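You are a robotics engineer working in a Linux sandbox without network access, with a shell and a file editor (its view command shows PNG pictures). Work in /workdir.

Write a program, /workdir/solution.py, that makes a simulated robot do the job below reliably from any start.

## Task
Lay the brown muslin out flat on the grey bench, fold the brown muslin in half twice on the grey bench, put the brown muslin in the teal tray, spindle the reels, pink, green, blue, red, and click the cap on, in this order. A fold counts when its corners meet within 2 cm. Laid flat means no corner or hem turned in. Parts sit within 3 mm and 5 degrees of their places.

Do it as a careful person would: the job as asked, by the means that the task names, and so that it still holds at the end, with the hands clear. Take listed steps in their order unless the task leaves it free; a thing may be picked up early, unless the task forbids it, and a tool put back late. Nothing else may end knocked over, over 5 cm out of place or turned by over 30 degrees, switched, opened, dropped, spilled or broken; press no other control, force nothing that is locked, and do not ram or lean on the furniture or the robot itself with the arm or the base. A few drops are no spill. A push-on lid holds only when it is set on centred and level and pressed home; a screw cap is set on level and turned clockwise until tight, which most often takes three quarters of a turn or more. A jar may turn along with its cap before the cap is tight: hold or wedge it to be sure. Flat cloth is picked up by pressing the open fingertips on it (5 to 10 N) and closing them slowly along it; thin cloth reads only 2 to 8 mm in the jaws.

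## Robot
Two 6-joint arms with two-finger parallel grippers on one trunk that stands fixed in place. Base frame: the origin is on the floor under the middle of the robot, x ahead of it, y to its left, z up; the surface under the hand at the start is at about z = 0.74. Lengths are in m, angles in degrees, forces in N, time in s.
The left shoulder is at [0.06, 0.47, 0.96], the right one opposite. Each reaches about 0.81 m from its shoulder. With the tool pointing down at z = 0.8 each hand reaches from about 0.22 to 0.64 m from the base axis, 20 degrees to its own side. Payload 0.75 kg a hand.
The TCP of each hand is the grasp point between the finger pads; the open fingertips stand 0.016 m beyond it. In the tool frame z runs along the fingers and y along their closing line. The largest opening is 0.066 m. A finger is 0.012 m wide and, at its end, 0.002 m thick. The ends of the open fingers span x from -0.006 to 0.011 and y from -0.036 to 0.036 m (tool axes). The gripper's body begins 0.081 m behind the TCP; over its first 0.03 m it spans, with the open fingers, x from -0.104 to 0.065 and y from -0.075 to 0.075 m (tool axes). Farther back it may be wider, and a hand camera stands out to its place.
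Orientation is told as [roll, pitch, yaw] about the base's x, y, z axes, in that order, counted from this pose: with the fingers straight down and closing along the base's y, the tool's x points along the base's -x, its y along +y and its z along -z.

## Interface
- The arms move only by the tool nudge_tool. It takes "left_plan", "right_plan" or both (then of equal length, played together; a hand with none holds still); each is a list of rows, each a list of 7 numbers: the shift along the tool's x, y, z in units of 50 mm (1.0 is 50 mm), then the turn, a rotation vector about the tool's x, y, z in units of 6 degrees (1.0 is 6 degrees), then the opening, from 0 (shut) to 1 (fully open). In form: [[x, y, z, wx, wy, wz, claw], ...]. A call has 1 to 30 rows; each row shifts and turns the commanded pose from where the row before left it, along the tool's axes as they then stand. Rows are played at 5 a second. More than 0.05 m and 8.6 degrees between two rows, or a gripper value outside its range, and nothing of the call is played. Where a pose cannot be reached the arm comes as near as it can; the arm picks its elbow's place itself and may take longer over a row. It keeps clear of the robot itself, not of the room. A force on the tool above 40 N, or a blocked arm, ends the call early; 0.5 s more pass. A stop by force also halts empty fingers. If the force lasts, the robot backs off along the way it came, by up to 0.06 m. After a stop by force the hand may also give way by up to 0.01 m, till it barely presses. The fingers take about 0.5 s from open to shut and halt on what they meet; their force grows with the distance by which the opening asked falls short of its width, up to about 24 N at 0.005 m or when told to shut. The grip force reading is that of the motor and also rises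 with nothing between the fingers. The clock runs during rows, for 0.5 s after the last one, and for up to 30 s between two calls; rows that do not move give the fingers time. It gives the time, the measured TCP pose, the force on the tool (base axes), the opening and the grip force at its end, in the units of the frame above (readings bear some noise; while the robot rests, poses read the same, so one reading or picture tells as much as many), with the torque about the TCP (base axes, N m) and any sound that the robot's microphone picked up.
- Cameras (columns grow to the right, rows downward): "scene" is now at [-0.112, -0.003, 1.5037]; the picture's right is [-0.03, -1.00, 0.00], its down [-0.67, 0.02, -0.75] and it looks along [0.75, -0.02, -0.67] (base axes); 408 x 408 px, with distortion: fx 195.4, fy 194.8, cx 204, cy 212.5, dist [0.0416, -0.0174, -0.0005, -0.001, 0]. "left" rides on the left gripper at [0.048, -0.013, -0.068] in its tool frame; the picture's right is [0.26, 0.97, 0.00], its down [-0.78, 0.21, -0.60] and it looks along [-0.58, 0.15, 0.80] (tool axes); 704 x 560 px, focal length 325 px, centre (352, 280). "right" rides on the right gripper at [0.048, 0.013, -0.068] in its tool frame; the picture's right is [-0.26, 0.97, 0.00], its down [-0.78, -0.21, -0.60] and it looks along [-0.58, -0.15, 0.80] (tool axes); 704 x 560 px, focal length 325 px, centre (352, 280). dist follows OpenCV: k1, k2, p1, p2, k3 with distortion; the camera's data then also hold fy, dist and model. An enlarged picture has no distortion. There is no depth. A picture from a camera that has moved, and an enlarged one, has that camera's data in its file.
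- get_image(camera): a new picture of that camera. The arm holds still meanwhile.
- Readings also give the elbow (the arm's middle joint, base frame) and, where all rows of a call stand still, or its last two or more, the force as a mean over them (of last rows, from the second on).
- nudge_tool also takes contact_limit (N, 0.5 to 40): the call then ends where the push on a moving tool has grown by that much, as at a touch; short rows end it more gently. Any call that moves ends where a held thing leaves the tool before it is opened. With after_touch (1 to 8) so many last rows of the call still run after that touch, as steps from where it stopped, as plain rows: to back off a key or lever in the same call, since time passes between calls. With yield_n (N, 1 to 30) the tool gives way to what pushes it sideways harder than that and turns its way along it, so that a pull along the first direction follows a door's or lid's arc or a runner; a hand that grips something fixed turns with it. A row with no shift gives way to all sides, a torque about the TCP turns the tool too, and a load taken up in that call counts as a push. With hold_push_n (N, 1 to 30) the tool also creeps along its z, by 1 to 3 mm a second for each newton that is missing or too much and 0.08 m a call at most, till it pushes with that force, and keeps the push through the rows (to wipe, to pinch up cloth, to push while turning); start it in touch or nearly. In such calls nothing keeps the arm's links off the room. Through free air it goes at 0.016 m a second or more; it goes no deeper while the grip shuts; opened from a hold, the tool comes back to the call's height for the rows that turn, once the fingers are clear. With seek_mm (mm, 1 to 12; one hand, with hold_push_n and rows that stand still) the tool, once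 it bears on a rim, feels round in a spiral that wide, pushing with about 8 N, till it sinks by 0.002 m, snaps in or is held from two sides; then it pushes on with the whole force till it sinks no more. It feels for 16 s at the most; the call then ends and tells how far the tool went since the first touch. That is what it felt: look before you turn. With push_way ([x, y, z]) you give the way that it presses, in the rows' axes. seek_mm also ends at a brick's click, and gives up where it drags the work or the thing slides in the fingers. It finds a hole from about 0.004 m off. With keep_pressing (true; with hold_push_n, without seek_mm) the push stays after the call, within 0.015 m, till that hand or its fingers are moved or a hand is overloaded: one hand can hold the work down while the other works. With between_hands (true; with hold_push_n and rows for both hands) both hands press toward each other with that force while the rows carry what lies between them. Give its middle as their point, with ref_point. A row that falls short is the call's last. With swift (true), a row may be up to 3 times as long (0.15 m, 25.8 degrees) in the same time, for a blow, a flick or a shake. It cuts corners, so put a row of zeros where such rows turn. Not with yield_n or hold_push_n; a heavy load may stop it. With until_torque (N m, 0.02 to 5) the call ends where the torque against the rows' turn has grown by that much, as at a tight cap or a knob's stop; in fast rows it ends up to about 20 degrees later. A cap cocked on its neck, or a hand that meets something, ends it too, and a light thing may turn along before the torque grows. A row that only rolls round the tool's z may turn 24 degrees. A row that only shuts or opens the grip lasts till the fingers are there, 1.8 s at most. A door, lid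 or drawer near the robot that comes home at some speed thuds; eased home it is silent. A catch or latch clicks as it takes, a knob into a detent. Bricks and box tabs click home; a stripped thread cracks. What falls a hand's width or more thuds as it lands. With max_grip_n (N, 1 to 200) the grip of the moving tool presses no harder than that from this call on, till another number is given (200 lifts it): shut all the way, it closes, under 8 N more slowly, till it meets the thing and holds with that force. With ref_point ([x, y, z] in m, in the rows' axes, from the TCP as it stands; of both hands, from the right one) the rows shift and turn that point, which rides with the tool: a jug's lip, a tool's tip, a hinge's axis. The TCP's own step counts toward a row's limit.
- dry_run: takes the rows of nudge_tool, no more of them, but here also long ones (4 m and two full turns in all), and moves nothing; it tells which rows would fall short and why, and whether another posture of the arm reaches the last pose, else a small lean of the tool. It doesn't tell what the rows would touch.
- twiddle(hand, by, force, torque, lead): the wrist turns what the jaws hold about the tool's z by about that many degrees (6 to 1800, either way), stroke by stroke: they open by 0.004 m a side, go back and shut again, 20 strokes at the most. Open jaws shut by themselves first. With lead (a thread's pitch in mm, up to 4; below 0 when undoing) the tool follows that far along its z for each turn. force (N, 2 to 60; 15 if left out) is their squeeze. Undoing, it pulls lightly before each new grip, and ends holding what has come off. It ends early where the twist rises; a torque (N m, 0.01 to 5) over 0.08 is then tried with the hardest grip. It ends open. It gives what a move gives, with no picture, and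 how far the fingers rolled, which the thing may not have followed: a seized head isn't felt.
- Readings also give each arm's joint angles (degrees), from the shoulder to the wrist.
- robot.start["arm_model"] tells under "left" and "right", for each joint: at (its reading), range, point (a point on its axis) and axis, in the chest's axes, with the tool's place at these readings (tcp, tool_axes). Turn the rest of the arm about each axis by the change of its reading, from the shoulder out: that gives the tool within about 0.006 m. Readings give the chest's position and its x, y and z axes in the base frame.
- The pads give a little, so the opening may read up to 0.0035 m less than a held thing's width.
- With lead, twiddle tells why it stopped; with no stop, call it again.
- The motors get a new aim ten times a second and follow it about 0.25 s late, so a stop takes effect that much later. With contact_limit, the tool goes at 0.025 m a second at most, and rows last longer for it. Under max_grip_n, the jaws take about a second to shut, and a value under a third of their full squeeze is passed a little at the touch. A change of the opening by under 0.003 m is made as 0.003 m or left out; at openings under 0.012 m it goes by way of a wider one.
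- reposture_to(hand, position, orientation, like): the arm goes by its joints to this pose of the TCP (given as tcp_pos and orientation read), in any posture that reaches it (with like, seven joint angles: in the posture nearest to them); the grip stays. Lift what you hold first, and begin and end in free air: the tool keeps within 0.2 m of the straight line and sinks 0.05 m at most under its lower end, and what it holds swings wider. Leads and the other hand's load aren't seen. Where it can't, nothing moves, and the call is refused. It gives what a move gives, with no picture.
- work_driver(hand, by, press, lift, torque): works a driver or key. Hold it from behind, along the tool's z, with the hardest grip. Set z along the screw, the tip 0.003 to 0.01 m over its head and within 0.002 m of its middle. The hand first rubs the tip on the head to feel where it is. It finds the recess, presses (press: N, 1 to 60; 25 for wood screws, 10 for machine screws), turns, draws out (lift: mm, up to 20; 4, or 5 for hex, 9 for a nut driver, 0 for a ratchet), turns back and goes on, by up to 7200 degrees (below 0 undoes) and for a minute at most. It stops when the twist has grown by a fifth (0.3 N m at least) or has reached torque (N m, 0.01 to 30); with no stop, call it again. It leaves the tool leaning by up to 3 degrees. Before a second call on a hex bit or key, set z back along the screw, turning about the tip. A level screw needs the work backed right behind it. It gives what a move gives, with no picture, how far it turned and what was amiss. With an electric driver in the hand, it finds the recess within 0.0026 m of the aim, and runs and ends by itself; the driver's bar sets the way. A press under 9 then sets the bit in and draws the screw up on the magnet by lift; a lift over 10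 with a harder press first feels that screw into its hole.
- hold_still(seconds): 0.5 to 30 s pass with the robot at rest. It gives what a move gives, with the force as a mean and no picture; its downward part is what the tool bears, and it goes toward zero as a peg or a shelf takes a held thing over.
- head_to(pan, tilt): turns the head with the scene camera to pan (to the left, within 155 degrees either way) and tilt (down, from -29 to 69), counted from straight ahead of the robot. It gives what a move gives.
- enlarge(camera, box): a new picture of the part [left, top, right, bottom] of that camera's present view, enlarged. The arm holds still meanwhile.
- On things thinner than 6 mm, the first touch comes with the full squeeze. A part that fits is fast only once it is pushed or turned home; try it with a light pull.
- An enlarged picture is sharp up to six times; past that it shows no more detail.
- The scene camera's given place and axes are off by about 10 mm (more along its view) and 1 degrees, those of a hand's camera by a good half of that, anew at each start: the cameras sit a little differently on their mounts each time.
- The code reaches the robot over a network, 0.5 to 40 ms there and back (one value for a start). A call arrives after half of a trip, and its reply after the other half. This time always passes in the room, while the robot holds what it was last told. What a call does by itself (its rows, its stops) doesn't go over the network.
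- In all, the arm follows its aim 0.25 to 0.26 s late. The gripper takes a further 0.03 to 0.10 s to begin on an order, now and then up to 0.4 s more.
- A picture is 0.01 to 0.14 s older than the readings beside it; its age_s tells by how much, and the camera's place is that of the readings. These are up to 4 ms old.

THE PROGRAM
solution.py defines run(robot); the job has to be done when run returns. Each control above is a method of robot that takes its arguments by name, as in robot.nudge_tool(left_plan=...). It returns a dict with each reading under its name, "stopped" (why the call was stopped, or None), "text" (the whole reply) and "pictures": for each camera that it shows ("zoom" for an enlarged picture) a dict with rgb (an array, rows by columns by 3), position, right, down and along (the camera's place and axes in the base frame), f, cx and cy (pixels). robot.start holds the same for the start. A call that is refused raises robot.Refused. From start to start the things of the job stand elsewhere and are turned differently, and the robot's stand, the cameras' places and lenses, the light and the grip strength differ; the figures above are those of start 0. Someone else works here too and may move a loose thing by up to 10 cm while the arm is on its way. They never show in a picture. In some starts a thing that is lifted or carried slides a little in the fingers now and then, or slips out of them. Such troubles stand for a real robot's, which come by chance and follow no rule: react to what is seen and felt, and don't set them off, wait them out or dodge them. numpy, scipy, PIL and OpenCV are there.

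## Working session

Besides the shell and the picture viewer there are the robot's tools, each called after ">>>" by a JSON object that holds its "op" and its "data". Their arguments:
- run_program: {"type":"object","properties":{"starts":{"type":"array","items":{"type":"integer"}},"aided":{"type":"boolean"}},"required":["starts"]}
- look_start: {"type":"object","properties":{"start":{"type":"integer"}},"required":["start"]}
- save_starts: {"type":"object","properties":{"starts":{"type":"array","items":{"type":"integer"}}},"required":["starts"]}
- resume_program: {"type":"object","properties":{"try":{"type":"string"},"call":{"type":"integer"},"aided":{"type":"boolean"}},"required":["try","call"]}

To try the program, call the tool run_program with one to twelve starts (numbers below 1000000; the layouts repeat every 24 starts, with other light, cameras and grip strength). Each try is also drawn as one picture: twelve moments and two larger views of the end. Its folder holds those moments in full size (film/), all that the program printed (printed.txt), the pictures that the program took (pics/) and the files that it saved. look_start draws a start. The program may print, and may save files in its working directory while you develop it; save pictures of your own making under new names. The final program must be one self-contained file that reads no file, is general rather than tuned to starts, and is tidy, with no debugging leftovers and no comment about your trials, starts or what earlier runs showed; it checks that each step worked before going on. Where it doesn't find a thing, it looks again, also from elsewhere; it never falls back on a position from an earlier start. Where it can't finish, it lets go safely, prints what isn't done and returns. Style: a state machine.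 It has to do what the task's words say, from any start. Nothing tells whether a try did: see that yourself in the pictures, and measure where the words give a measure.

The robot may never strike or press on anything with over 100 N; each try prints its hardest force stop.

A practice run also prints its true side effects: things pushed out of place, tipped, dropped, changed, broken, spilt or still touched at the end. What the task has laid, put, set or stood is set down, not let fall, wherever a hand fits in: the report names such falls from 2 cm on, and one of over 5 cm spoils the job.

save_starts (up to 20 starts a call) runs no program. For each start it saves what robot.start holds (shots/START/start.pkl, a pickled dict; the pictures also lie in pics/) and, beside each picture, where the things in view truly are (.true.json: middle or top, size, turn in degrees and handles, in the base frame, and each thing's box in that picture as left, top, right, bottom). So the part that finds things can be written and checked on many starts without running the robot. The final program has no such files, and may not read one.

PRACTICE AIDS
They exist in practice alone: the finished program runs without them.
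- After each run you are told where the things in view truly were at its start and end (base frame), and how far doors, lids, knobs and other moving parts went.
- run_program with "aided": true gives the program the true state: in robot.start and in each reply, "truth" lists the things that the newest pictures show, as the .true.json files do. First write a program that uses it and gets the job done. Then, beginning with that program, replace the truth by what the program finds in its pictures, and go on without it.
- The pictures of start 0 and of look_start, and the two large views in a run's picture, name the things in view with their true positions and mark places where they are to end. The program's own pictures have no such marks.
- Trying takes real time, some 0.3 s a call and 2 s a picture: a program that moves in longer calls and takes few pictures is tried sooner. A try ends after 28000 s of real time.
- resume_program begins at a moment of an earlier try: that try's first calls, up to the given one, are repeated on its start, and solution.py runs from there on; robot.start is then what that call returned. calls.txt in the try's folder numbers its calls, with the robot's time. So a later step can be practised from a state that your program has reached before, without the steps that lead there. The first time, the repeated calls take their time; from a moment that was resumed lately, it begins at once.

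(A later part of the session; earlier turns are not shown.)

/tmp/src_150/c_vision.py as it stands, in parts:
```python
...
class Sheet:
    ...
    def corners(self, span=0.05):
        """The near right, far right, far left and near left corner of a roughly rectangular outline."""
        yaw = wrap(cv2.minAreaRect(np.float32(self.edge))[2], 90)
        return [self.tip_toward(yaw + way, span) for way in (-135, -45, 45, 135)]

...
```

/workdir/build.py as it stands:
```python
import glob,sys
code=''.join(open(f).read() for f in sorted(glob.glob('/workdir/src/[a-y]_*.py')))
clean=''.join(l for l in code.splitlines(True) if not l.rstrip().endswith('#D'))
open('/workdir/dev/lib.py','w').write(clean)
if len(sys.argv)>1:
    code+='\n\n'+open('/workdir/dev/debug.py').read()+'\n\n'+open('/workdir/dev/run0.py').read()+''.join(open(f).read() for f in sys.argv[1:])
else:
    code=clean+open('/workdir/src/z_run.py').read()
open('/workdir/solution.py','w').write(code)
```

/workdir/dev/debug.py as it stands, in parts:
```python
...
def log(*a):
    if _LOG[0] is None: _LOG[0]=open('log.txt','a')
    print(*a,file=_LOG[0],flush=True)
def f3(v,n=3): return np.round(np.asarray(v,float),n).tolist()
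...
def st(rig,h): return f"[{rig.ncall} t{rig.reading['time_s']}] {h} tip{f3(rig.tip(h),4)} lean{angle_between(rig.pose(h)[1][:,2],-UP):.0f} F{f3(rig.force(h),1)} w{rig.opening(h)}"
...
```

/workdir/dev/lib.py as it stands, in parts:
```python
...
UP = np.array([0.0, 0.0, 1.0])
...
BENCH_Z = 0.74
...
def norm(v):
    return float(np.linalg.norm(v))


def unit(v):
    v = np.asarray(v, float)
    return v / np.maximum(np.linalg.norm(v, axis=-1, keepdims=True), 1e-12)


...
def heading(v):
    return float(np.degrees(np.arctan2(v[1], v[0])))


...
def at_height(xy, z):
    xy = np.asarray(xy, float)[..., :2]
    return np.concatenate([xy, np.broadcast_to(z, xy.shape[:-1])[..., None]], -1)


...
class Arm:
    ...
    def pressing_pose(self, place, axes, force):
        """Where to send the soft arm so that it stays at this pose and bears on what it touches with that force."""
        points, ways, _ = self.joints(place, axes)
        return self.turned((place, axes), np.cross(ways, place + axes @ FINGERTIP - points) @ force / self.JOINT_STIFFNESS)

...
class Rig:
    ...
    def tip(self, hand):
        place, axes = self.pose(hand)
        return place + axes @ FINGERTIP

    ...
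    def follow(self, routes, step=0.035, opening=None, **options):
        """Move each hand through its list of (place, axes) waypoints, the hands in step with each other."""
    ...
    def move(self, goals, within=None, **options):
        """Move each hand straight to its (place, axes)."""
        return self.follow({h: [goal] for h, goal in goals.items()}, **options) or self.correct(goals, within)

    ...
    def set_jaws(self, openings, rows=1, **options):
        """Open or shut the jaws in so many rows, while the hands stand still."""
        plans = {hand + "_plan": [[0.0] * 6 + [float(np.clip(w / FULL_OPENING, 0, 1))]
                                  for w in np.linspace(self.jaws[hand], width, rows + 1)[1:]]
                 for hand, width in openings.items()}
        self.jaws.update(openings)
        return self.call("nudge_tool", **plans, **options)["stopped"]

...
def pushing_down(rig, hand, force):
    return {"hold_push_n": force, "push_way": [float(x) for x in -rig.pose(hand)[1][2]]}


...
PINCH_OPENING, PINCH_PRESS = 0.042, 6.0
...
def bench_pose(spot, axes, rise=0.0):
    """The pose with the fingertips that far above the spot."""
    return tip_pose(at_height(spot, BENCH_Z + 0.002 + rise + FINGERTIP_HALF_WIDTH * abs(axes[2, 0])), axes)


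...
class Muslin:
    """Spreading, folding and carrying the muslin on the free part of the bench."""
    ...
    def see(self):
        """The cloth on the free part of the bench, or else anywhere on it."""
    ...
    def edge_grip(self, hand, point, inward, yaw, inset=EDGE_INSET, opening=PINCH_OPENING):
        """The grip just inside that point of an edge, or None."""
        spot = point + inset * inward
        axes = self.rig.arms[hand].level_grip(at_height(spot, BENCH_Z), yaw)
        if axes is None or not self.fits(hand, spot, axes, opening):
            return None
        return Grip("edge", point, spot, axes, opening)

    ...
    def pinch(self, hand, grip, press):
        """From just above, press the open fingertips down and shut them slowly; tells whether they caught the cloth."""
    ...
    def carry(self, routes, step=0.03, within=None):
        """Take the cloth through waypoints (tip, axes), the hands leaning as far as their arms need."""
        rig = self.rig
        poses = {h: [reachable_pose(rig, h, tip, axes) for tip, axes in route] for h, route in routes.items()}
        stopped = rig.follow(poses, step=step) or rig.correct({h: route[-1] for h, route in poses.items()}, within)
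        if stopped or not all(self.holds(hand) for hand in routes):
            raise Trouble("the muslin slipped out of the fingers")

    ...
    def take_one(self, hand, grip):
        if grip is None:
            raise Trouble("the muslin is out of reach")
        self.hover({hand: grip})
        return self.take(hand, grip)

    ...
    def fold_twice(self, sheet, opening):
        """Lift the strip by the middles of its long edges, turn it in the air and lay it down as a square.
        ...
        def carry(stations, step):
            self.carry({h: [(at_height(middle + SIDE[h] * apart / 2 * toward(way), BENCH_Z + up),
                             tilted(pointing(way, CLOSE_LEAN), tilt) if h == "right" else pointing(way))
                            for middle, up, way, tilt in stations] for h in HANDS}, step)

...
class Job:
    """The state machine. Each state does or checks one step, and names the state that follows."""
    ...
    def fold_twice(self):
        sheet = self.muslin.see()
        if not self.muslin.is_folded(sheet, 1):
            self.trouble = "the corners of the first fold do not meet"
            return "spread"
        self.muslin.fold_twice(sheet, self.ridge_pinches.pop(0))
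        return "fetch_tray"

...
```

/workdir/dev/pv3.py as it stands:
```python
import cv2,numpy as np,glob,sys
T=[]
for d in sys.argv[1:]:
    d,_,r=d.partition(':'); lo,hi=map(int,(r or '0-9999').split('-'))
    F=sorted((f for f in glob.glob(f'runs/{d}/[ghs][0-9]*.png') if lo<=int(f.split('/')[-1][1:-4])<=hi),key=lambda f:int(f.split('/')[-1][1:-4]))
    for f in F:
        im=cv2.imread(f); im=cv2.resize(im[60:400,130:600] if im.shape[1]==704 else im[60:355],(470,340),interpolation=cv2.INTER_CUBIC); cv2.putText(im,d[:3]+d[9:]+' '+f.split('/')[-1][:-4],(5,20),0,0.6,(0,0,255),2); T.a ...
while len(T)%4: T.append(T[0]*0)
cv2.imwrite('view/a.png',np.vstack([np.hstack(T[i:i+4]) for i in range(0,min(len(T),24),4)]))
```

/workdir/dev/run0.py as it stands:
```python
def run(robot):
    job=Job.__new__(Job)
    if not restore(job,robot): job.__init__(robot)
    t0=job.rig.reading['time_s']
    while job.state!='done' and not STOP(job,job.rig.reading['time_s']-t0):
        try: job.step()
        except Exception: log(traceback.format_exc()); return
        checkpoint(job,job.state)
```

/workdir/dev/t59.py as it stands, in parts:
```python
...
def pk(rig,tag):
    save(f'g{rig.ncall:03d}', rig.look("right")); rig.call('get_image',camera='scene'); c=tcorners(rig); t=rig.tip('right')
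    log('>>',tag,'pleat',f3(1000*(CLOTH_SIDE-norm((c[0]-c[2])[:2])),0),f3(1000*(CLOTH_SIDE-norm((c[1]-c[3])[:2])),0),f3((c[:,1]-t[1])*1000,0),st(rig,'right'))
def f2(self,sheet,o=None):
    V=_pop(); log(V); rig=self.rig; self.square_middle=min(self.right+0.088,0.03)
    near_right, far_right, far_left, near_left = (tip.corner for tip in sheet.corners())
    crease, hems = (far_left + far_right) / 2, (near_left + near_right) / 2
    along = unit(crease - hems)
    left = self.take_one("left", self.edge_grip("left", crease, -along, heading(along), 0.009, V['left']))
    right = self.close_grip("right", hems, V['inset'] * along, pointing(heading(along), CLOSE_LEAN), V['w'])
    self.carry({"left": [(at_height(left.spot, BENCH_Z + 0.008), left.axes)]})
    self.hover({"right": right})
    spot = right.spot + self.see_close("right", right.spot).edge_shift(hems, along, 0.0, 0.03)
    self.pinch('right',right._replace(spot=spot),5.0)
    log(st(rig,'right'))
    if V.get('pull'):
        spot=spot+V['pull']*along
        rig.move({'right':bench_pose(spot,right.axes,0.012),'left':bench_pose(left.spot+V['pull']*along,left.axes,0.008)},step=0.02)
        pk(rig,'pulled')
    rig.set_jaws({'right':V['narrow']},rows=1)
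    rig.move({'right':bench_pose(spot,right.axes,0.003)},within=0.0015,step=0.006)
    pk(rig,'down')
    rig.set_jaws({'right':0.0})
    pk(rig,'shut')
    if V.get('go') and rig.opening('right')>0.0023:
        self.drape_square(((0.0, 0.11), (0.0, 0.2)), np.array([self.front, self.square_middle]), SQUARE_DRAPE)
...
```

View /workdir/view/a.png

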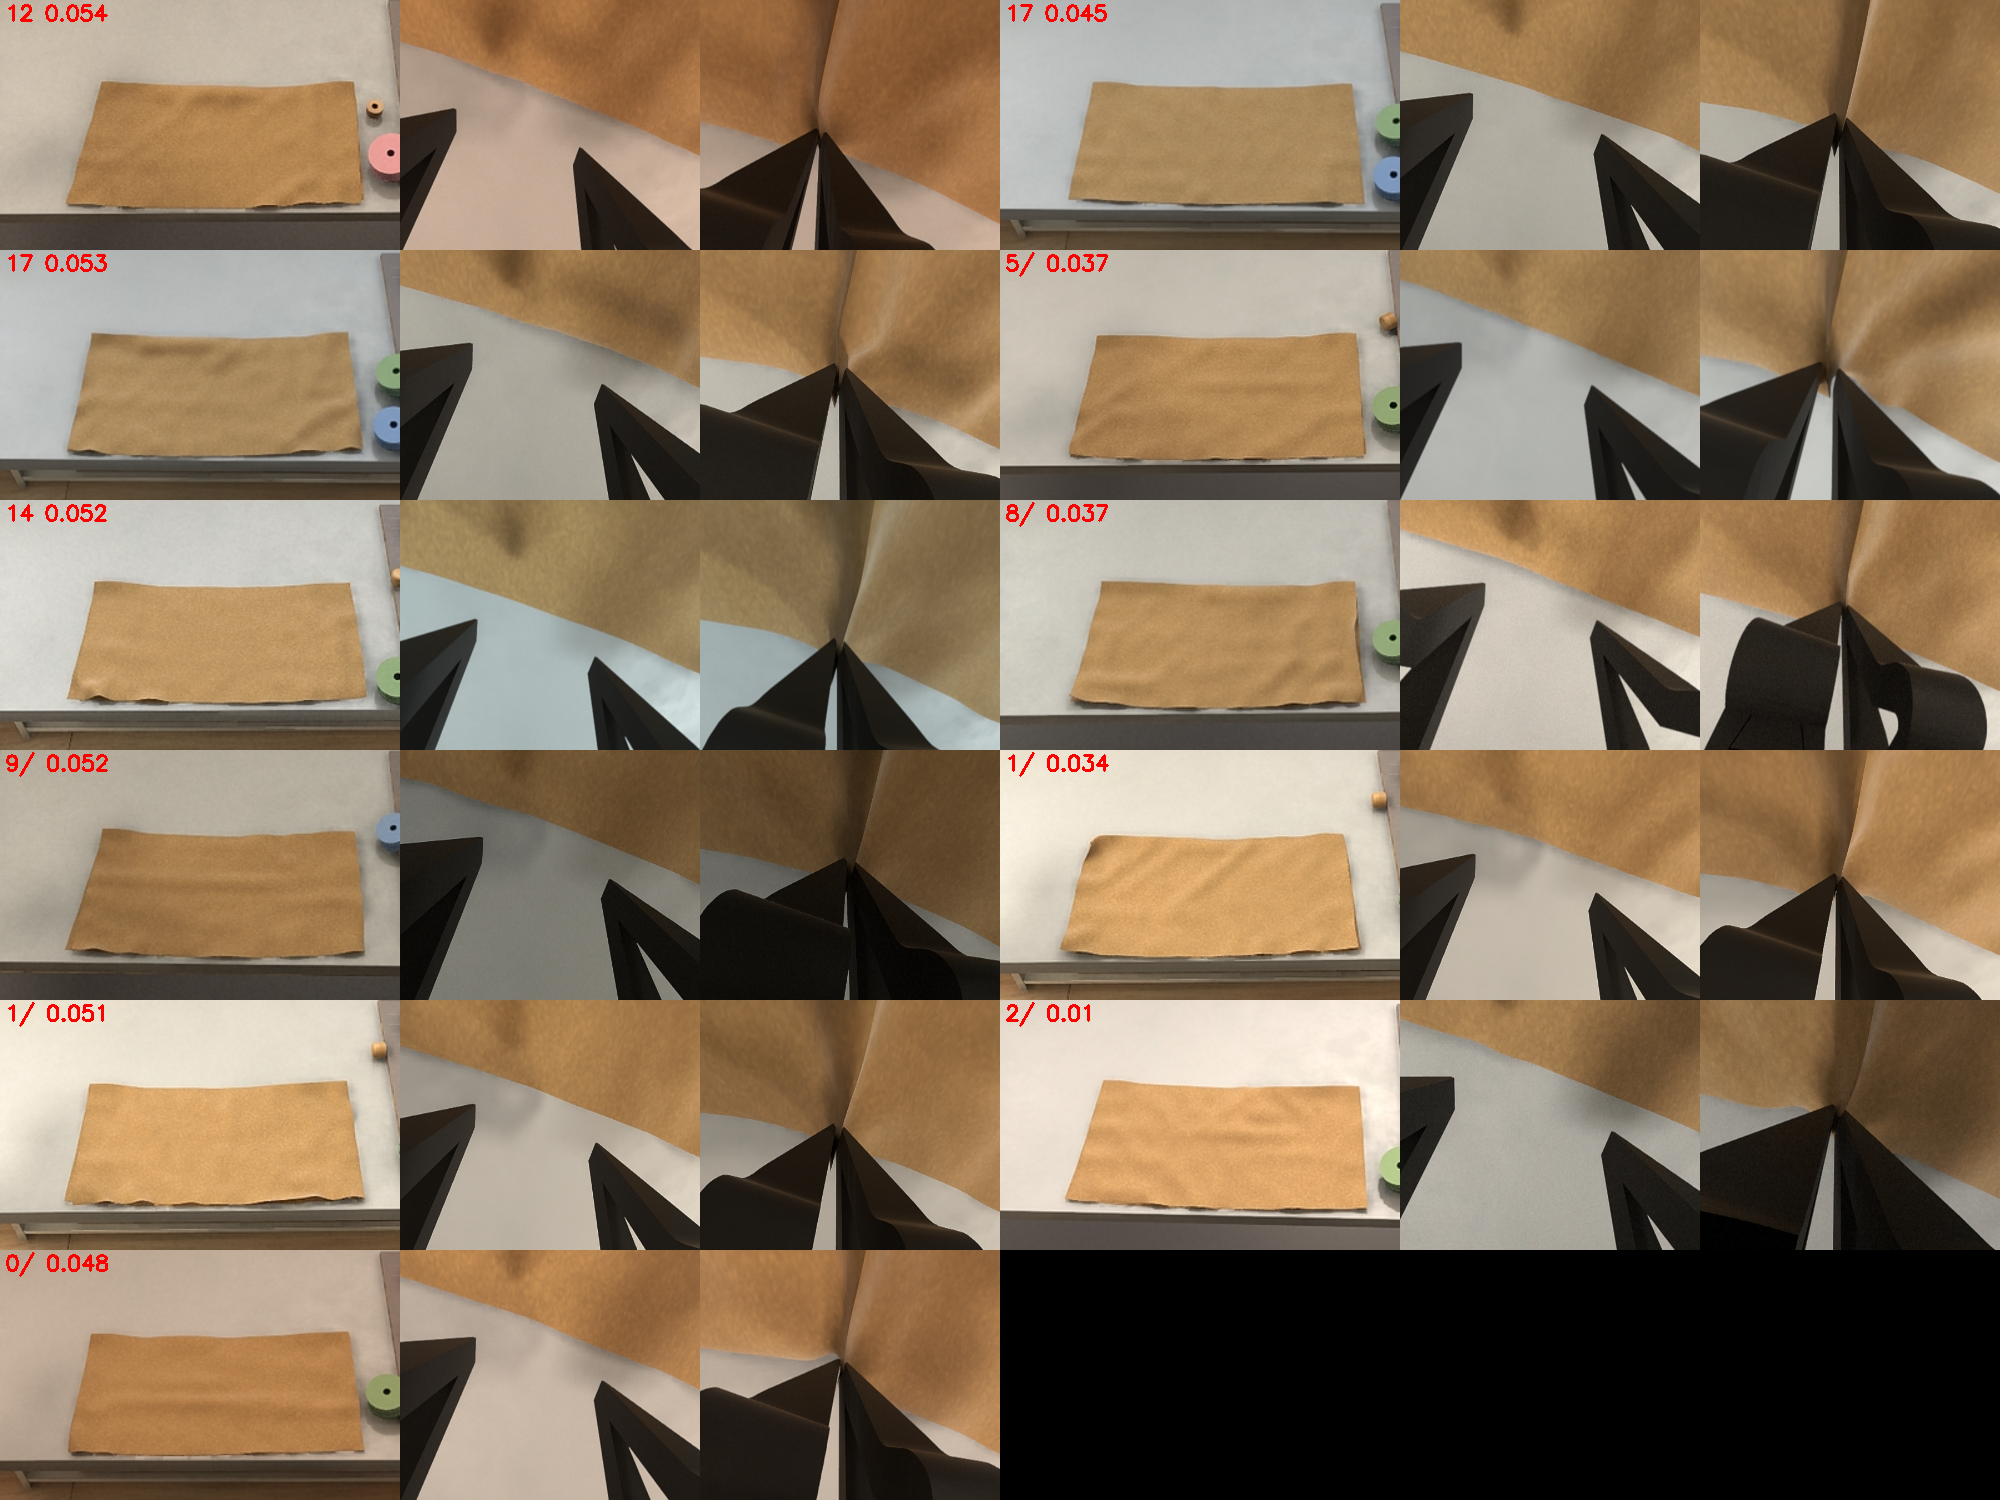

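```bash
cd /workdir; python - <<'EOF'
s=open('dev/t59.py').read()
a=s.index("    self.pinch('right'"); b=s.index("    rig.set_jaws({'right':V['narrow']}")
s=s[:a]+'''    axes=right.axes; press=4.5
    down = bench_pose(spot, axes)
    rig.move({"right": (down[0] + 0.012 * UP, axes)}, within=0.002, opening={"right": V['w']})
    rig.follow({"right": [down, rig.arms["right"].pressing_pose(*down, -0.6 * press * UP)]}, step=0.008, pressing=True)
    rig.set_jaws({"right": V['w']}, rows=2, **pushing_down(rig, "right", press))
    floor=rig.tip('right')[2]-BENCH_Z-0.004
    rig.set_jaws({"right": 0.0}, rows=6, **pushing_down(rig, "right", press))
    log('floor',f3(floor),st(rig,'right'))
    rig.follow({"right":[bench_pose(spot,axes,0.0)]},step=0.012)
    log(st(rig,'right'))
    spot=spot+V['pull']*along
    rig.move({'right':bench_pose(spot,right.axes,floor+V['lift']),'left':bench_pose(left.spot+V['pull']*along,left.axes,0.008)},step=0.02)
    pk(rig,'pulled')
'''+s[b:]
s=s.replace("bench_pose(spot,right.axes,0.003)","bench_pose(spot,right.axes,floor+V['rise'])")
open('dev/t60.py','w').write(s)
EOF
cat > dev/queue.txt <<'EOF'
left=0.042,w=0.042,inset=0.016,narrow=0.011,pull=0.025,lift=0.009,rise=0.002
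left=0.036,w=0.042,inset=0.016,narrow=0.011,pull=0.025,lift=0.009,rise=0.002
EOF
python build.py dev/t60.py
```

```text
(no output)
```

>>> {"op": "resume_program", "data": {"try": "146_start12", "call": 341, "aided": true}}

```text
start 12: the program ran to its end; ended at 590 s after 39 calls; force stops 0; side effects: ck tray was pushed out of place; ck muslin is still touched; picture: runs/164_start12/film.png
truly, at the start (base frame, m): brown muslin middle [0.494, 0.033, 0.765], its own corners [[0.455, 0.028, 0.743], [0.511, -0.055, 0.751], [0.499, 0.109, 0.772], [0.479, 0.162, 0.741]], 17% lying open; grey bench top [0.63, 0.085, 0.74], turned -90.0 degrees; tray top [0.469, 0.299, 0.745], turned -88.0 degrees; pink lace reel middle [0.295, -0.105, 0.756], turned 167.0 degrees; green lace reel middle [0.37, -0.334, 0.756], turned 179.0 degrees; blue lace reel middle [0.344, -0.193, 0.76], turned -66.0 degrees; red lace reel middle [0.32, -0.268, 0.76], turned -90.0 degrees; wooden end cap middle [0.37, -0.09, 0.749], turned -159.0 degrees; small project board middle [0.42, -0.22, 0.744], turned -90.0 degrees; reel spindle middle [0.51, -0.195, 0.805], turned -90.0 degrees; teal tray middle [0.469, 0.299, 0.755], turned -88.0 degrees
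truly, at the end (base frame, m): brown muslin middle [0.389, 0.103, 0.744], its own corners [[0.297, -0.037, 0.748], [0.31, -0.04, 0.741], [0.289, 0.229, 0.746], [0.295, 0.247, 0.741]], 43% lying open; grey bench top [0.63, 0.085, 0.74], turned -90.0 degrees; pink lace reel middle [0.295, -0.105, 0.756], turned 167.0 degrees; blue lace reel middle [0.344, -0.193, 0.76], turned -66.0 degrees; wooden end cap middle [0.37, -0.09, 0.749], turned -159.0 degrees; reel spindle middle [0.51, -0.195, 0.805], turned -90.0 degrees; small project board middle [0.42, -0.22, 0.744], turned -90.0 degrees
```

>>> {"op": "resume_program", "data": {"try": "146_start12", "call": 341, "aided": true}}

```text
start 12: the program ran to its end; ended at 585 s after 39 calls; force stops 0; side effects: ck tray was pushed out of place; ck muslin is still touched; picture: runs/165_start12/film.png
truly, at the start (base frame, m): brown muslin middle [0.494, 0.033, 0.765], its own corners [[0.455, 0.028, 0.743], [0.511, -0.055, 0.751], [0.499, 0.109, 0.772], [0.479, 0.162, 0.741]], 17% lying open; grey bench top [0.63, 0.085, 0.74], turned -90.0 degrees; tray top [0.469, 0.299, 0.745], turned -88.0 degrees; pink lace reel middle [0.295, -0.105, 0.756], turned 167.0 degrees; green lace reel middle [0.37, -0.334, 0.756], turned 179.0 degrees; blue lace reel middle [0.344, -0.193, 0.76], turned -66.0 degrees; red lace reel middle [0.32, -0.268, 0.76], turned -90.0 degrees; wooden end cap middle [0.37, -0.09, 0.749], turned -159.0 degrees; small project board middle [0.42, -0.22, 0.744], turned -90.0 degrees; reel spindle middle [0.51, -0.195, 0.805], turned -90.0 degrees; teal tray middle [0.469, 0.299, 0.755], turned -88.0 degrees
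truly, at the end (base frame, m): brown muslin middle [0.393, 0.104, 0.743], its own corners [[0.312, -0.049, 0.747], [0.32, -0.046, 0.744], [0.292, 0.24, 0.746], [0.302, 0.262, 0.741]], 44% lying open; grey bench top [0.63, 0.085, 0.74], turned -90.0 degrees; pink lace reel middle [0.295, -0.105, 0.756], turned 167.0 degrees; wooden end cap middle [0.37, -0.09, 0.749], turned -159.0 degrees; reel spindle middle [0.51, -0.195, 0.805], turned -90.0 degrees; small project board middle [0.42, -0.22, 0.744], turned -90.0 degrees
```

```bash
cd /workdir; cat runs/16[45]_start12/log.txt | cut -c1-200; python dev/pv3.py 164_start12:354-999 165_start12:354-999
```

```text
restore /workdir/runs/146_start12/ck_0341_fold_twice.pkl 0.0002
s342 share 0.51 (0.282,-0.072 a95 c1.8 b5.0) (0.448,-0.068 a103 c1.8 b2.4) (0.463,0.281 a85 c1.3 b1.9) (0.284,0.281 a95 c0.8 b0.0)
     true [[0.285, -0.071, 0.748], [0.298, -0.073, 0.741], [0.283, 0.278, 0.748], [0.285, 0.283, 0.741]] open 0.5 top 0.756
{'left': 0.042, 'w': 0.042, 'inset': 0.016, 'narrow': 0.011, 'pull': 0.025, 'lift': 0.009, 'rise': 0.002}
  pressed edge [0.444, 0.106] yaw 1 [351 t552.9] left tip[0.4449, 0.1068, 0.7443] lean0 F[-0.5, 1.2, 8.5] w0.0418
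  shut [353 t562.2] left tip[0.4431, 0.1052, 0.7643] lean0 F[1.6, -1.2, -2.3] w0.0018
   HANDS 0.02
floor 0.004 [365 t576.8] right tip[0.3017, 0.1028, 0.7471] lean24 F[-0.5, -5.6, 5.1] w0.0083
[366 t577.6] right tip[0.3042, 0.1079, 0.7551] lean26 F[0.2, 0.9, -1.8] w0.0037
>> pulled pleat 79.0 58.0 [-143.0, -147.0, 130.0, 147.0] [369 t578.8] right tip[0.3309, 0.1062, 0.7667] lean25 F[-2.5, -6.6, 0.9] w0.0029
   REACH right -1.4 [0.326, 0.104, 0.765]
   REACH right -1.4 [0.326, 0.104, 0.765]
   REACH right -1.4 [0.326, 0.104, 0.765]
   REACH right -1.4 [0.326, 0.104, 0.765]
   REACH right -1.4 [0.326, 0.104, 0.765]
>> down pleat 78.0 58.0 [-142.0, -145.0, 132.0, 149.0] [377 t584.6] right tip[0.3311, 0.1036, 0.7514] lean26 F[-3.0, -6.6, 0.9] w0.0109
>> shut pleat 86.0 65.0 [-142.0, -145.0, 124.0, 142.0] [380 t590.2] right tip[0.3312, 0.1038, 0.7511] lean25 F[-1.4, -4.7, 1.7] w0.0037
== checkpoint 380 fetch_tray 590.2
restore /workdir/runs/146_start12/ck_0341_fold_twice.pkl 0.0002
s342 share 0.51 (0.282,-0.072 a96 c1.7 b4.6) (0.448,-0.068 a103 c1.8 b2.4) (0.463,0.280 a85 c1.1 b0.0) (0.284,0.281 a95 c0.8 b0.0)
     true [[0.285, -0.071, 0.748], [0.298, -0.073, 0.741], [0.283, 0.278, 0.748], [0.285, 0.283, 0.741]] open 0.5 top 0.756
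{'left': 0.036, 'w': 0.042, 'inset': 0.016, 'narrow': 0.011, 'pull': 0.025, 'lift': 0.009, 'rise': 0.002}
  pressed edge [0.444, 0.106] yaw 1 [351 t552.9] left tip[0.4454, 0.1062, 0.7445] lean0 F[-0.1, 0.8, 10.6] w0.0358
  shut [353 t562.1] left tip[0.4442, 0.1043, 0.7633] lean0 F[0.5, -0.7, -2.9] w0.0018
floor 0.004 [365 t576.3] right tip[0.2987, 0.0998, 0.7466] lean24 F[1.8, 4.0, 8.3] w0.0018
[366 t577.0] right tip[0.3016, 0.1046, 0.7553] lean25 F[0.3, 0.9, -2.1] w0.0018
>> pulled pleat 60.0 43.0 [-152.0, -150.0, 140.0, 159.0] [369 t578.2] right tip[0.3273, 0.1083, 0.7718] lean26 F[-2.2, -7.3, 1.4] w0.0018
   REACH right -1.1 [0.324, 0.104, 0.765]
   REACH right -1.1 [0.324, 0.104, 0.765]
   REACH right -1.1 [0.324, 0.104, 0.765]
   REACH right -1.1 [0.324, 0.104, 0.765]
   REACH right -1.1 [0.324, 0.104, 0.765]
>> down pleat 59.0 40.0 [-151.0, -149.0, 142.0, 163.0] [377 t583.6] right tip[0.3261, 0.103, 0.749] lean25 F[2.7, 10.1, -0.9] w0.0109
>> shut pleat 62.0 43.0 [-153.0, -150.0, 136.0, 158.0] [380 t584.6] right tip[0.327, 0.1025, 0.7515] lean25 F[-1.8, -1.4, -1.5] w0.0018
== checkpoint 380 fetch_tray 584.6
```

View /workdir/view/a.png

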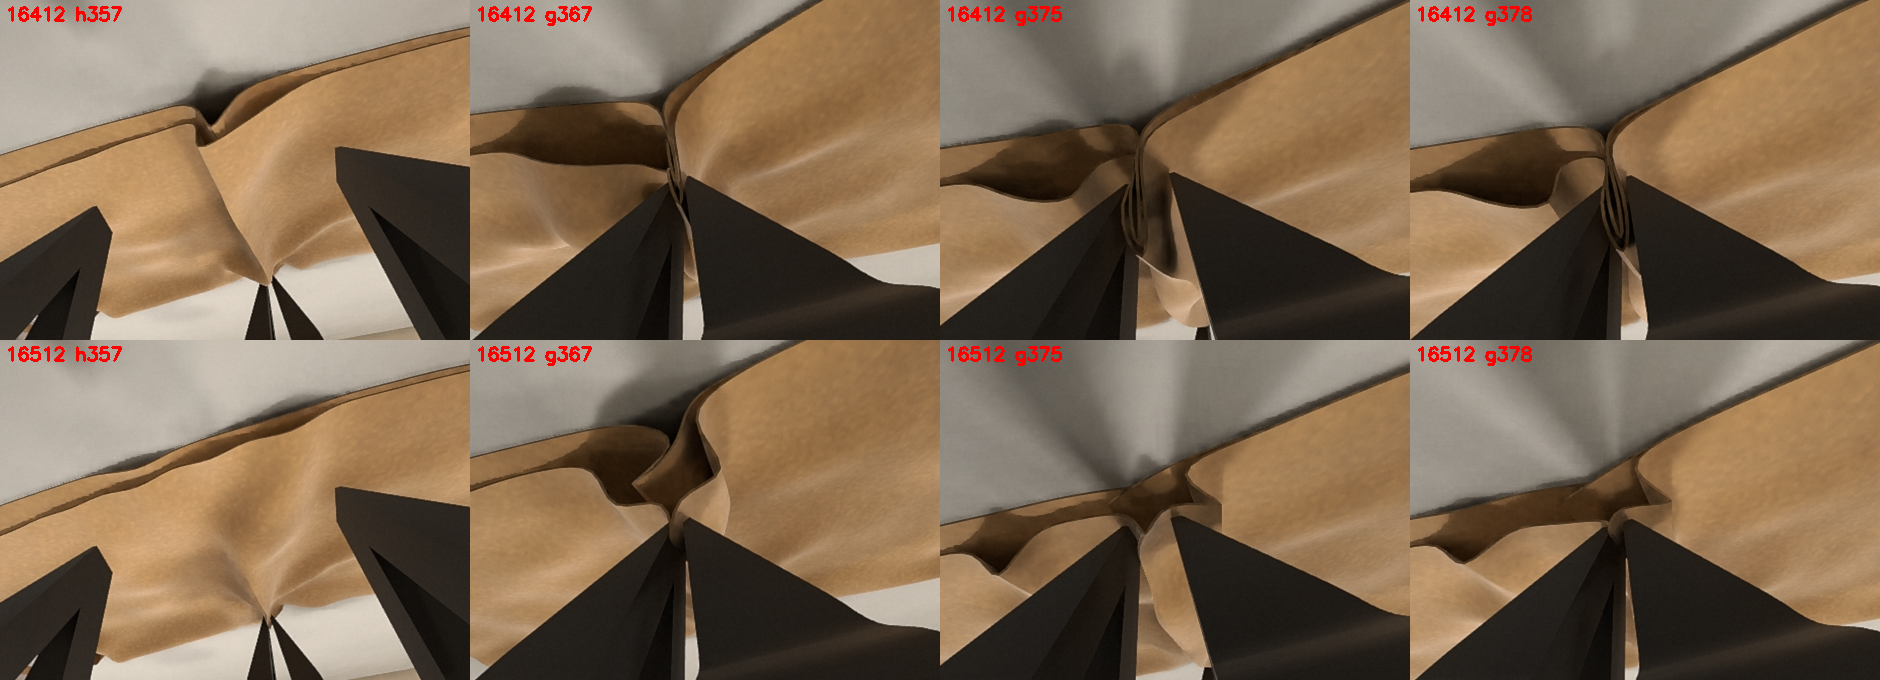

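```bash
cd /workdir; cat > dev/t61.py <<'EOF'
def STOP(job,t): return job.state!='fold_twice' or t>5
def _pop():
    L=open('/workdir/dev/queue.txt').read().splitlines(); open('/workdir/dev/queue.txt','w').write('\n'.join(L[1:])); return eval('dict('+L[0]+')')
def f2(self,sheet,o=None):
    V=_pop(); log(V); rig=self.rig; self.square_middle=min(self.right+0.088,0.03)
    near_right, far_right, far_left, near_left = (tip.corner for tip in sheet.corners())
    crease, hems = (far_left + far_right) / 2, (near_left + near_right) / 2
    along = unit(crease - hems); L0=norm(near_left-near_right)
    def pk(tag):
        a,_,_,b=(tip.corner for tip in self.see().corners()); log('>>',tag,f3(1000*(L0-norm(a-b)),0),st(rig,'left'))
    left = self.take_one("left", self.edge_grip("left", crease, -along, heading(along), 0.009, V['left']))
    for k in range(V['n']):
        self.carry({"left": [(at_height(left.spot+p*along, BENCH_Z + 0.008), left.axes) for p in (0,V['pull'])]},0.02)
        pk('pulled')
        if k==V['n']-1: break
        self.carry({"left": [(at_height(left.spot+p*along, BENCH_Z + 0.005), left.axes) for p in (-V['back'],)]},0.015)
        down = bench_pose(left.spot-V['back']*along, left.axes)
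        rig.follow({"left": [down, rig.arms["left"].pressing_pose(*down, -0.7 * 5 * UP)]}, step=0.008, pressing=True)
        rig.set_jaws({"left": V['reopen']}, rows=7, **pushing_down(rig, "left", 5))
        rig.follow({"left": [bench_pose(left.spot, left.axes, rise) for rise in (0.0, 0.015)]}, step=0.012)
        pk('undone')
        self.pinch("left",left,PINCH_PRESS)
Muslin.fold_twice=f2
def ft(self):
    self.muslin.fold_twice(self.muslin.see()); return 'fetch_tray'
Job.fold_twice=ft
EOF
cat > dev/queue.txt <<'EOF'
left=0.038,pull=0.028,back=0.0,reopen=0.05,n=4
EOF
python build.py dev/t61.py; sed -n '/^class Sheet/,/^def /p' src/c_vision.py
```

```text
class Sheet:
    """The outline of the muslin on the bench, as one picture shows it."""

    STEP = 0.002

    def __init__(self, view, chart, near, least, floor=0.0):
        self.view, self.chart = view, chart
        hsv = chart.draw(view, hsv_of(view.rgb, view.grey), BENCH_Z + floor + 0.002)
        parts = blobs(closed(opened(colour_mask(hsv, "brown"), 1), 2), least / chart.cell ** 2)
        parts = [part for part in parts if np.median(hsv[..., 1][part[0] > 0]) < 0.64]
        if not parts:
            raise Trouble("the muslin is not in sight")
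        mask = min(parts, key=lambda part: norm(chart.to_bench(part[2]) - near[:2]) / np.sqrt(part[1]))[0]
        self.mask = filled(mask, outline(mask))
        self.share = self.mask.sum() * (chart.cell / CLOTH_SIDE) ** 2
        self.middle = chart.to_bench(np.argwhere(self.mask).mean(0)[::-1])
        self.depth = cv2.distanceTransform(np.pad(self.mask, 1), cv2.DIST_L2, 5) * chart.cell
        edge = chart.to_bench(outline(self.mask)[::-1])
        edge = sum(np.roll(edge, k, 0) for k in (-1, 0, 1)) / 3
        run = np.r_[0, np.cumsum(np.linalg.norm(np.diff(edge, axis=0), axis=1))]
        self.edge = np.stack([np.interp(np.arange(0, run[-1], self.STEP), run, edge[:, k]) for k in (0, 1)], -1)

    def inside(self, points):
        """How far inside the outline the points lie; 0 outside."""
        return sample(self.depth, self.chart.to_cells(points).reshape(len(points), -1, 2) + 1).reshape(points.shape[:-1])

    def arc(self, first, last):
        """The outline between two of its points, anticlockwise."""
        return self.edge[np.arange(first, first + (last - first) % len(self.edge) + 1) % len(self.edge)]

    def beside(self, index, run):
        """The point of the outline that far anticlockwise from one of its points."""
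        return self.edge[(index + round(run / self.STEP)) % len(self.edge)]

    def tip_at(self, index, span=0.05):
        """The shape of the outline round one of its points; blunt is how far it falls short of a sharp corner."""
        count = round(span / self.STEP)
        sides = self.arc(index + count // 5, index + count), self.arc(index - count, index - count // 5)[::-1]
        lines = [fit_line(side) for side in sides]
        corner = meeting_point(*lines)
        crooked = max(np.abs((side - point) @ perp(way)).max() for side, (point, way) in zip(sides, lines))
        inward = unit(perp(lines[0][1] - lines[1][1]))
        return Tip(index, self.edge[index], inward, (heading(lines[1][1]) - heading(lines[0][1])) % 360, crooked,
                   np.linalg.norm(self.edge - corner, axis=1).min() * (self.inside(corner[None])[0] == 0), corner)

    def tip_toward(self, degrees, span=0.05):
        return self.tip_at(int(np.argmax(self.edge @ toward(degrees))), span)

    def tips(self, span=0.04):
        """The places where the outline juts out."""
        count = round(span / self.STEP)
        ahead, behind = (unit(np.roll(self.edge, k, 0) - self.edge) for k in (-count, count))
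        angles = np.degrees(np.arctan2(np.sum(perp(ahead) * behind, 1), np.sum(ahead * behind, 1))) % 360
        sharpest = np.min([np.roll(angles, k) for k in range(-count // 2, count // 2 + 1)], 0)
        return [self.tip_at(i, 1.25 * span) for i in np.nonzero((angles < 145) & (angles <= sharpest))[0]]

    def corners(self, span=0.05):
        """The near right, far right, far left and near left corner of a roughly rectangular outline."""
        yaw = wrap(cv2.minAreaRect(np.float32(self.edge))[2], 90)
        return [self.tip_toward(yaw + way, span) for way in (-135, -45, 45, 135)]

    def edge_shift(self, point, inward, least, most):
        """How far an edge lies from that point, judged by its parts from least to most to both sides of it."""
        aside, depth = np.abs((self.edge - point) @ perp(inward)), (self.edge - point) @ inward
        near = (aside >= least) & (aside < most) & (np.abs(depth) < 0.025)
        if near.sum() * self.STEP < most - least:
            raise Trouble("the muslin's edge is not where it was seen")
        return np.percentile(depth[near], 70) * inward

    def pinch_spot(self, target, yaw, opening, margin=0.005):
        """The spot nearest to the target where both open fingertips stand on the cloth, or None."""
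        spots = target + np.stack(np.meshgrid(*[np.arange(-0.08, 0.08, 0.002)] * 2), -1).reshape(-1, 2)
        pads = [a * FINGERTIP_HALF_WIDTH * toward(yaw) + b * (opening / 2 + 0.001) * perp(toward(yaw))
                for a in (1, -1) for b in (1, 0, -1)]
        spots = spots[np.min([self.inside(spots + pad) for pad in pads], 0) >= margin]
        return spots[np.argmin(np.linalg.norm(spots - target, axis=1))] if len(spots) else None

    def straddle_spot(self, tip, yaw, opening, bite):
        """The spot where the open fingertips stand on the bench with a tip between them, or None.

        bite is how far a square corner would stick out beyond the fingers."""
        inward = toward(yaw) * np.sign(toward(yaw) @ tip.inward)
        along, across = np.arange(-0.012, 0.05, 0.001), np.arange(-0.042, 0.042, 0.001)
        cloth = self.inside(tip.point + along[:, None, None] * inward + across[:, None] * perp(inward)) > self.chart.cell / 2
        row = int(np.searchsorted(np.cumsum(cloth.sum(1)) * 1e-6, bite ** 2))
        if not 12 < row < 46:
            return None
        taken, band = across[cloth[row]], across[cloth[row - 6:row + 7].any(0)]
        spare = (opening - np.ptp(band)) / 2 - 0.003
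        if spare < 0:
            return None
        middle = (band[0] + band[-1]) / 2
        return tip.point + along[row] * inward + np.clip(taken.mean(), middle - spare / 2, middle + spare / 2) * perp(inward)


def corner_doubt(tip):
```

>>> {"op": "resume_program", "data": {"try": "146_start12", "call": 341, "aided": true}}

```text
start 12: the program ran to its end; ended at 613 s after 60 calls; force stops 0; side effects: ck tray was pushed out of place; ck muslin is still touched; picture: runs/166_start12/film.png
truly, at the start (base frame, m): brown muslin middle [0.494, 0.033, 0.765], its own corners [[0.455, 0.028, 0.743], [0.511, -0.055, 0.751], [0.499, 0.109, 0.772], [0.479, 0.162, 0.741]], 17% lying open; grey bench top [0.63, 0.085, 0.74], turned -90.0 degrees; tray top [0.469, 0.299, 0.745], turned -88.0 degrees; pink lace reel middle [0.295, -0.105, 0.756], turned 167.0 degrees; green lace reel middle [0.37, -0.334, 0.756], turned 179.0 degrees; blue lace reel middle [0.344, -0.193, 0.76], turned -66.0 degrees; red lace reel middle [0.32, -0.268, 0.76], turned -90.0 degrees; wooden end cap middle [0.37, -0.09, 0.749], turned -159.0 degrees; small project board middle [0.42, -0.22, 0.744], turned -90.0 degrees; reel spindle middle [0.51, -0.195, 0.805], turned -90.0 degrees; teal tray middle [0.469, 0.299, 0.755], turned -88.0 degrees
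truly, at the end (base frame, m): brown muslin middle [0.418, 0.084, 0.746], its own corners [[0.352, -0.075, 0.748], [0.365, -0.075, 0.741], [0.342, 0.236, 0.747], [0.341, 0.241, 0.741]], 41% lying open; pink lace reel middle [0.295, -0.105, 0.756], turned 167.0 degrees; green lace reel middle [0.37, -0.334, 0.756], turned 179.0 degrees; blue lace reel middle [0.344, -0.193, 0.76], turned -66.0 degrees; red lace reel middle [0.32, -0.268, 0.76], turned -90.0 degrees; wooden end cap middle [0.37, -0.09, 0.749], turned -159.0 degrees; reel spindle middle [0.51, -0.195, 0.805], turned -90.0 degrees; small project board middle [0.42, -0.22, 0.744], turned -90.0 degrees
```

```bash
cd /workdir; cat runs/166_start12/log.txt | cut -c1-200; python - <<'EOF'
import cv2,numpy as np,glob
T=[]
for f in sorted(glob.glob('runs/166_start12/s[0-9]*.png')):
    im=cv2.resize(cv2.imread(f)[120:330,40:360],(480,315),interpolation=cv2.INTER_CUBIC); cv2.putText(im,f[-8:-4],(5,20),0,0.6,(0,0,255),2); T.append(im)
while len(T)%4: T.append(T[0]*0)
cv2.imwrite('view/a.png',np.vstack([np.hstack(T[i:i+4]) for i in range(0,len(T),4)]))
EOF
```

```text
restore /workdir/runs/146_start12/ck_0341_fold_twice.pkl 0.0002
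s342 share 0.51 (0.282,-0.072 a96 c1.7 b4.6) (0.448,-0.068 a103 c1.8 b2.4) (0.463,0.280 a85 c1.1 b0.0) (0.284,0.281 a95 c0.8 b0.0)
     true [[0.285, -0.071, 0.748], [0.298, -0.073, 0.741], [0.283, 0.278, 0.748], [0.285, 0.283, 0.741]] open 0.5 top 0.756
{'left': 0.038, 'pull': 0.028, 'back': 0.0, 'reopen': 0.05, 'n': 4}
  pressed edge [0.444, 0.106] yaw 1 [350 t552.1] left tip[0.4454, 0.107, 0.7442] lean0 F[-1.2, 0.5, 10.3] w0.0379
  shut [352 t556.2] left tip[0.4459, 0.1067, 0.762] lean0 F[1.0, -0.9, -1.2] w0.0018
s355 share 0.48 (0.314,-0.063 a94 c2.0 b5.8) (0.487,-0.055 a101 c1.9 b3.4) (0.485,0.267 a82 c0.7 b2.5) (0.305,0.263 a97 c0.7 b0.0)
     true [[0.317, -0.062, 0.748], [0.33, -0.064, 0.741], [0.304, 0.26, 0.747], [0.302, 0.266, 0.741]] open 0.46 top 0.768
>> pulled 25.0 [355 t557.6] left tip[0.4724, 0.1059, 0.7545] lean0 F[-4.7, 4.5, 1.1] w0.0018
s360 share 0.49 (0.314,-0.072 a115 c6.0 b0.0) (0.487,-0.054 a99 c1.6 b3.2) (0.484,0.264 a82 c0.9 b2.5) (0.303,0.272 a95 c0.8 b0.0)
     true [[0.317, -0.078, 0.748], [0.33, -0.079, 0.741], [0.303, 0.271, 0.747], [0.303, 0.275, 0.741]] open 0.47 top 0.766
>> undone 8.0 [360 t563.4] left tip[0.4423, 0.1049, 0.764] lean0 F[0.1, -1.0, -2.8] w0.0501
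  pressed edge [0.444, 0.106] yaw 1 [365 t568.0] left tip[0.4449, 0.1071, 0.7443] lean0 F[0.7, -0.8, 11.9] w0.0382
  shut [367 t571.9] left tip[0.4425, 0.105, 0.7625] lean1 F[0.0, -0.1, -3.1] w0.0016
s370 share 0.48 (0.325,-0.067 a94 c1.2 b5.2) (0.496,-0.056 a103 c1.7 b2.7) (0.489,0.268 a82 c0.7 b2.8) (0.310,0.260 a97 c0.7 b0.0)
     true [[0.327, -0.067, 0.748], [0.34, -0.067, 0.741], [0.309, 0.254, 0.748], [0.307, 0.262, 0.741]] open 0.46 top 0.774
>> pulled 25.0 [370 t573.3] left tip[0.474, 0.1035, 0.7548] lean1 F[-5.2, 4.5, 0.8] w0.0016
s375 share 0.49 (0.320,-0.071 a128 c3.8 b0.0) (0.493,-0.055 a102 c1.8 b2.4) (0.492,0.253 a83 c0.7 b0.0) (0.313,0.269 a96 c0.8 b1.6)
     true [[0.325, -0.083, 0.748], [0.338, -0.082, 0.741], [0.312, 0.265, 0.747], [0.311, 0.27, 0.741]] open 0.46 top 0.767
>> undone 13.0 [375 t579.4] left tip[0.4428, 0.1053, 0.7621] lean1 F[0.7, 1.3, -2.1] w0.0498
  pressed edge [0.444, 0.106] yaw 1 [381 t585.2] left tip[0.4433, 0.1068, 0.7445] lean0 F[0.5, 0.4, 9.1] w0.0378
  shut [383 t589.3] left tip[0.4422, 0.1048, 0.7632] lean0 F[0.2, 0.1, -3.0] w0.0018
s386 share 0.46 (0.337,-0.073 a94 c1.7 b5.3) (0.509,-0.052 a103 c1.9 b0.0) (0.496,0.248 a88 c0.8 b0.0) (0.319,0.252 a95 c1.0 b0.0)
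     true [[0.339, -0.072, 0.748], [0.352, -0.072, 0.741], [0.319, 0.248, 0.747], [0.318, 0.254, 0.741]] open 0.44 top 0.77
>> pulled 27.0 [386 t590.7] left tip[0.4712, 0.1053, 0.7563] lean0 F[-4.3, 4.2, 0.1] w0.0018
s391 share 0.45 (0.370,-0.119 a53 c7.8 b18.7) (0.512,-0.043 a102 c2.2 b0.0) (0.503,0.233 a73 c0.9 b3.1) (0.321,0.254 a94 c0.6 b0.0)
     true [[0.346, -0.084, 0.748], [0.358, -0.083, 0.741], [0.321, 0.251, 0.747], [0.32, 0.255, 0.741]] open 0.42 top 0.772
>> undone -24.0 [391 t598.0] left tip[0.4418, 0.1069, 0.7654] lean1 F[-1.3, 0.2, -1.6] w0.0502
  pressed edge [0.444, 0.106] yaw 1 [396 t603.1] left tip[0.4453, 0.1052, 0.7445] lean0 F[1.1, -2.1, 10.0] w0.0381
  shut [398 t611.6] left tip[0.4439, 0.1057, 0.7635] lean0 F[1.0, -1.0, -3.5] w0.0021
s401 share 0.43 (0.380,-0.095 a60 c9.1 b0.0) (0.520,-0.052 a101 c2.1 b2.9) (0.524,0.219 a64 c1.4 b3.3) (0.341,0.238 a98 c0.7 b0.0)
     true [[0.35, -0.076, 0.748], [0.363, -0.076, 0.741], [0.34, 0.235, 0.747], [0.339, 0.24, 0.741]] open 0.41 top 0.773
>> pulled 18.0 [401 t613.0] left tip[0.4726, 0.1049, 0.7555] lean1 F[-4.9, 3.9, 0.4] w0.0021
== checkpoint 401 fetch_tray 613.0
```

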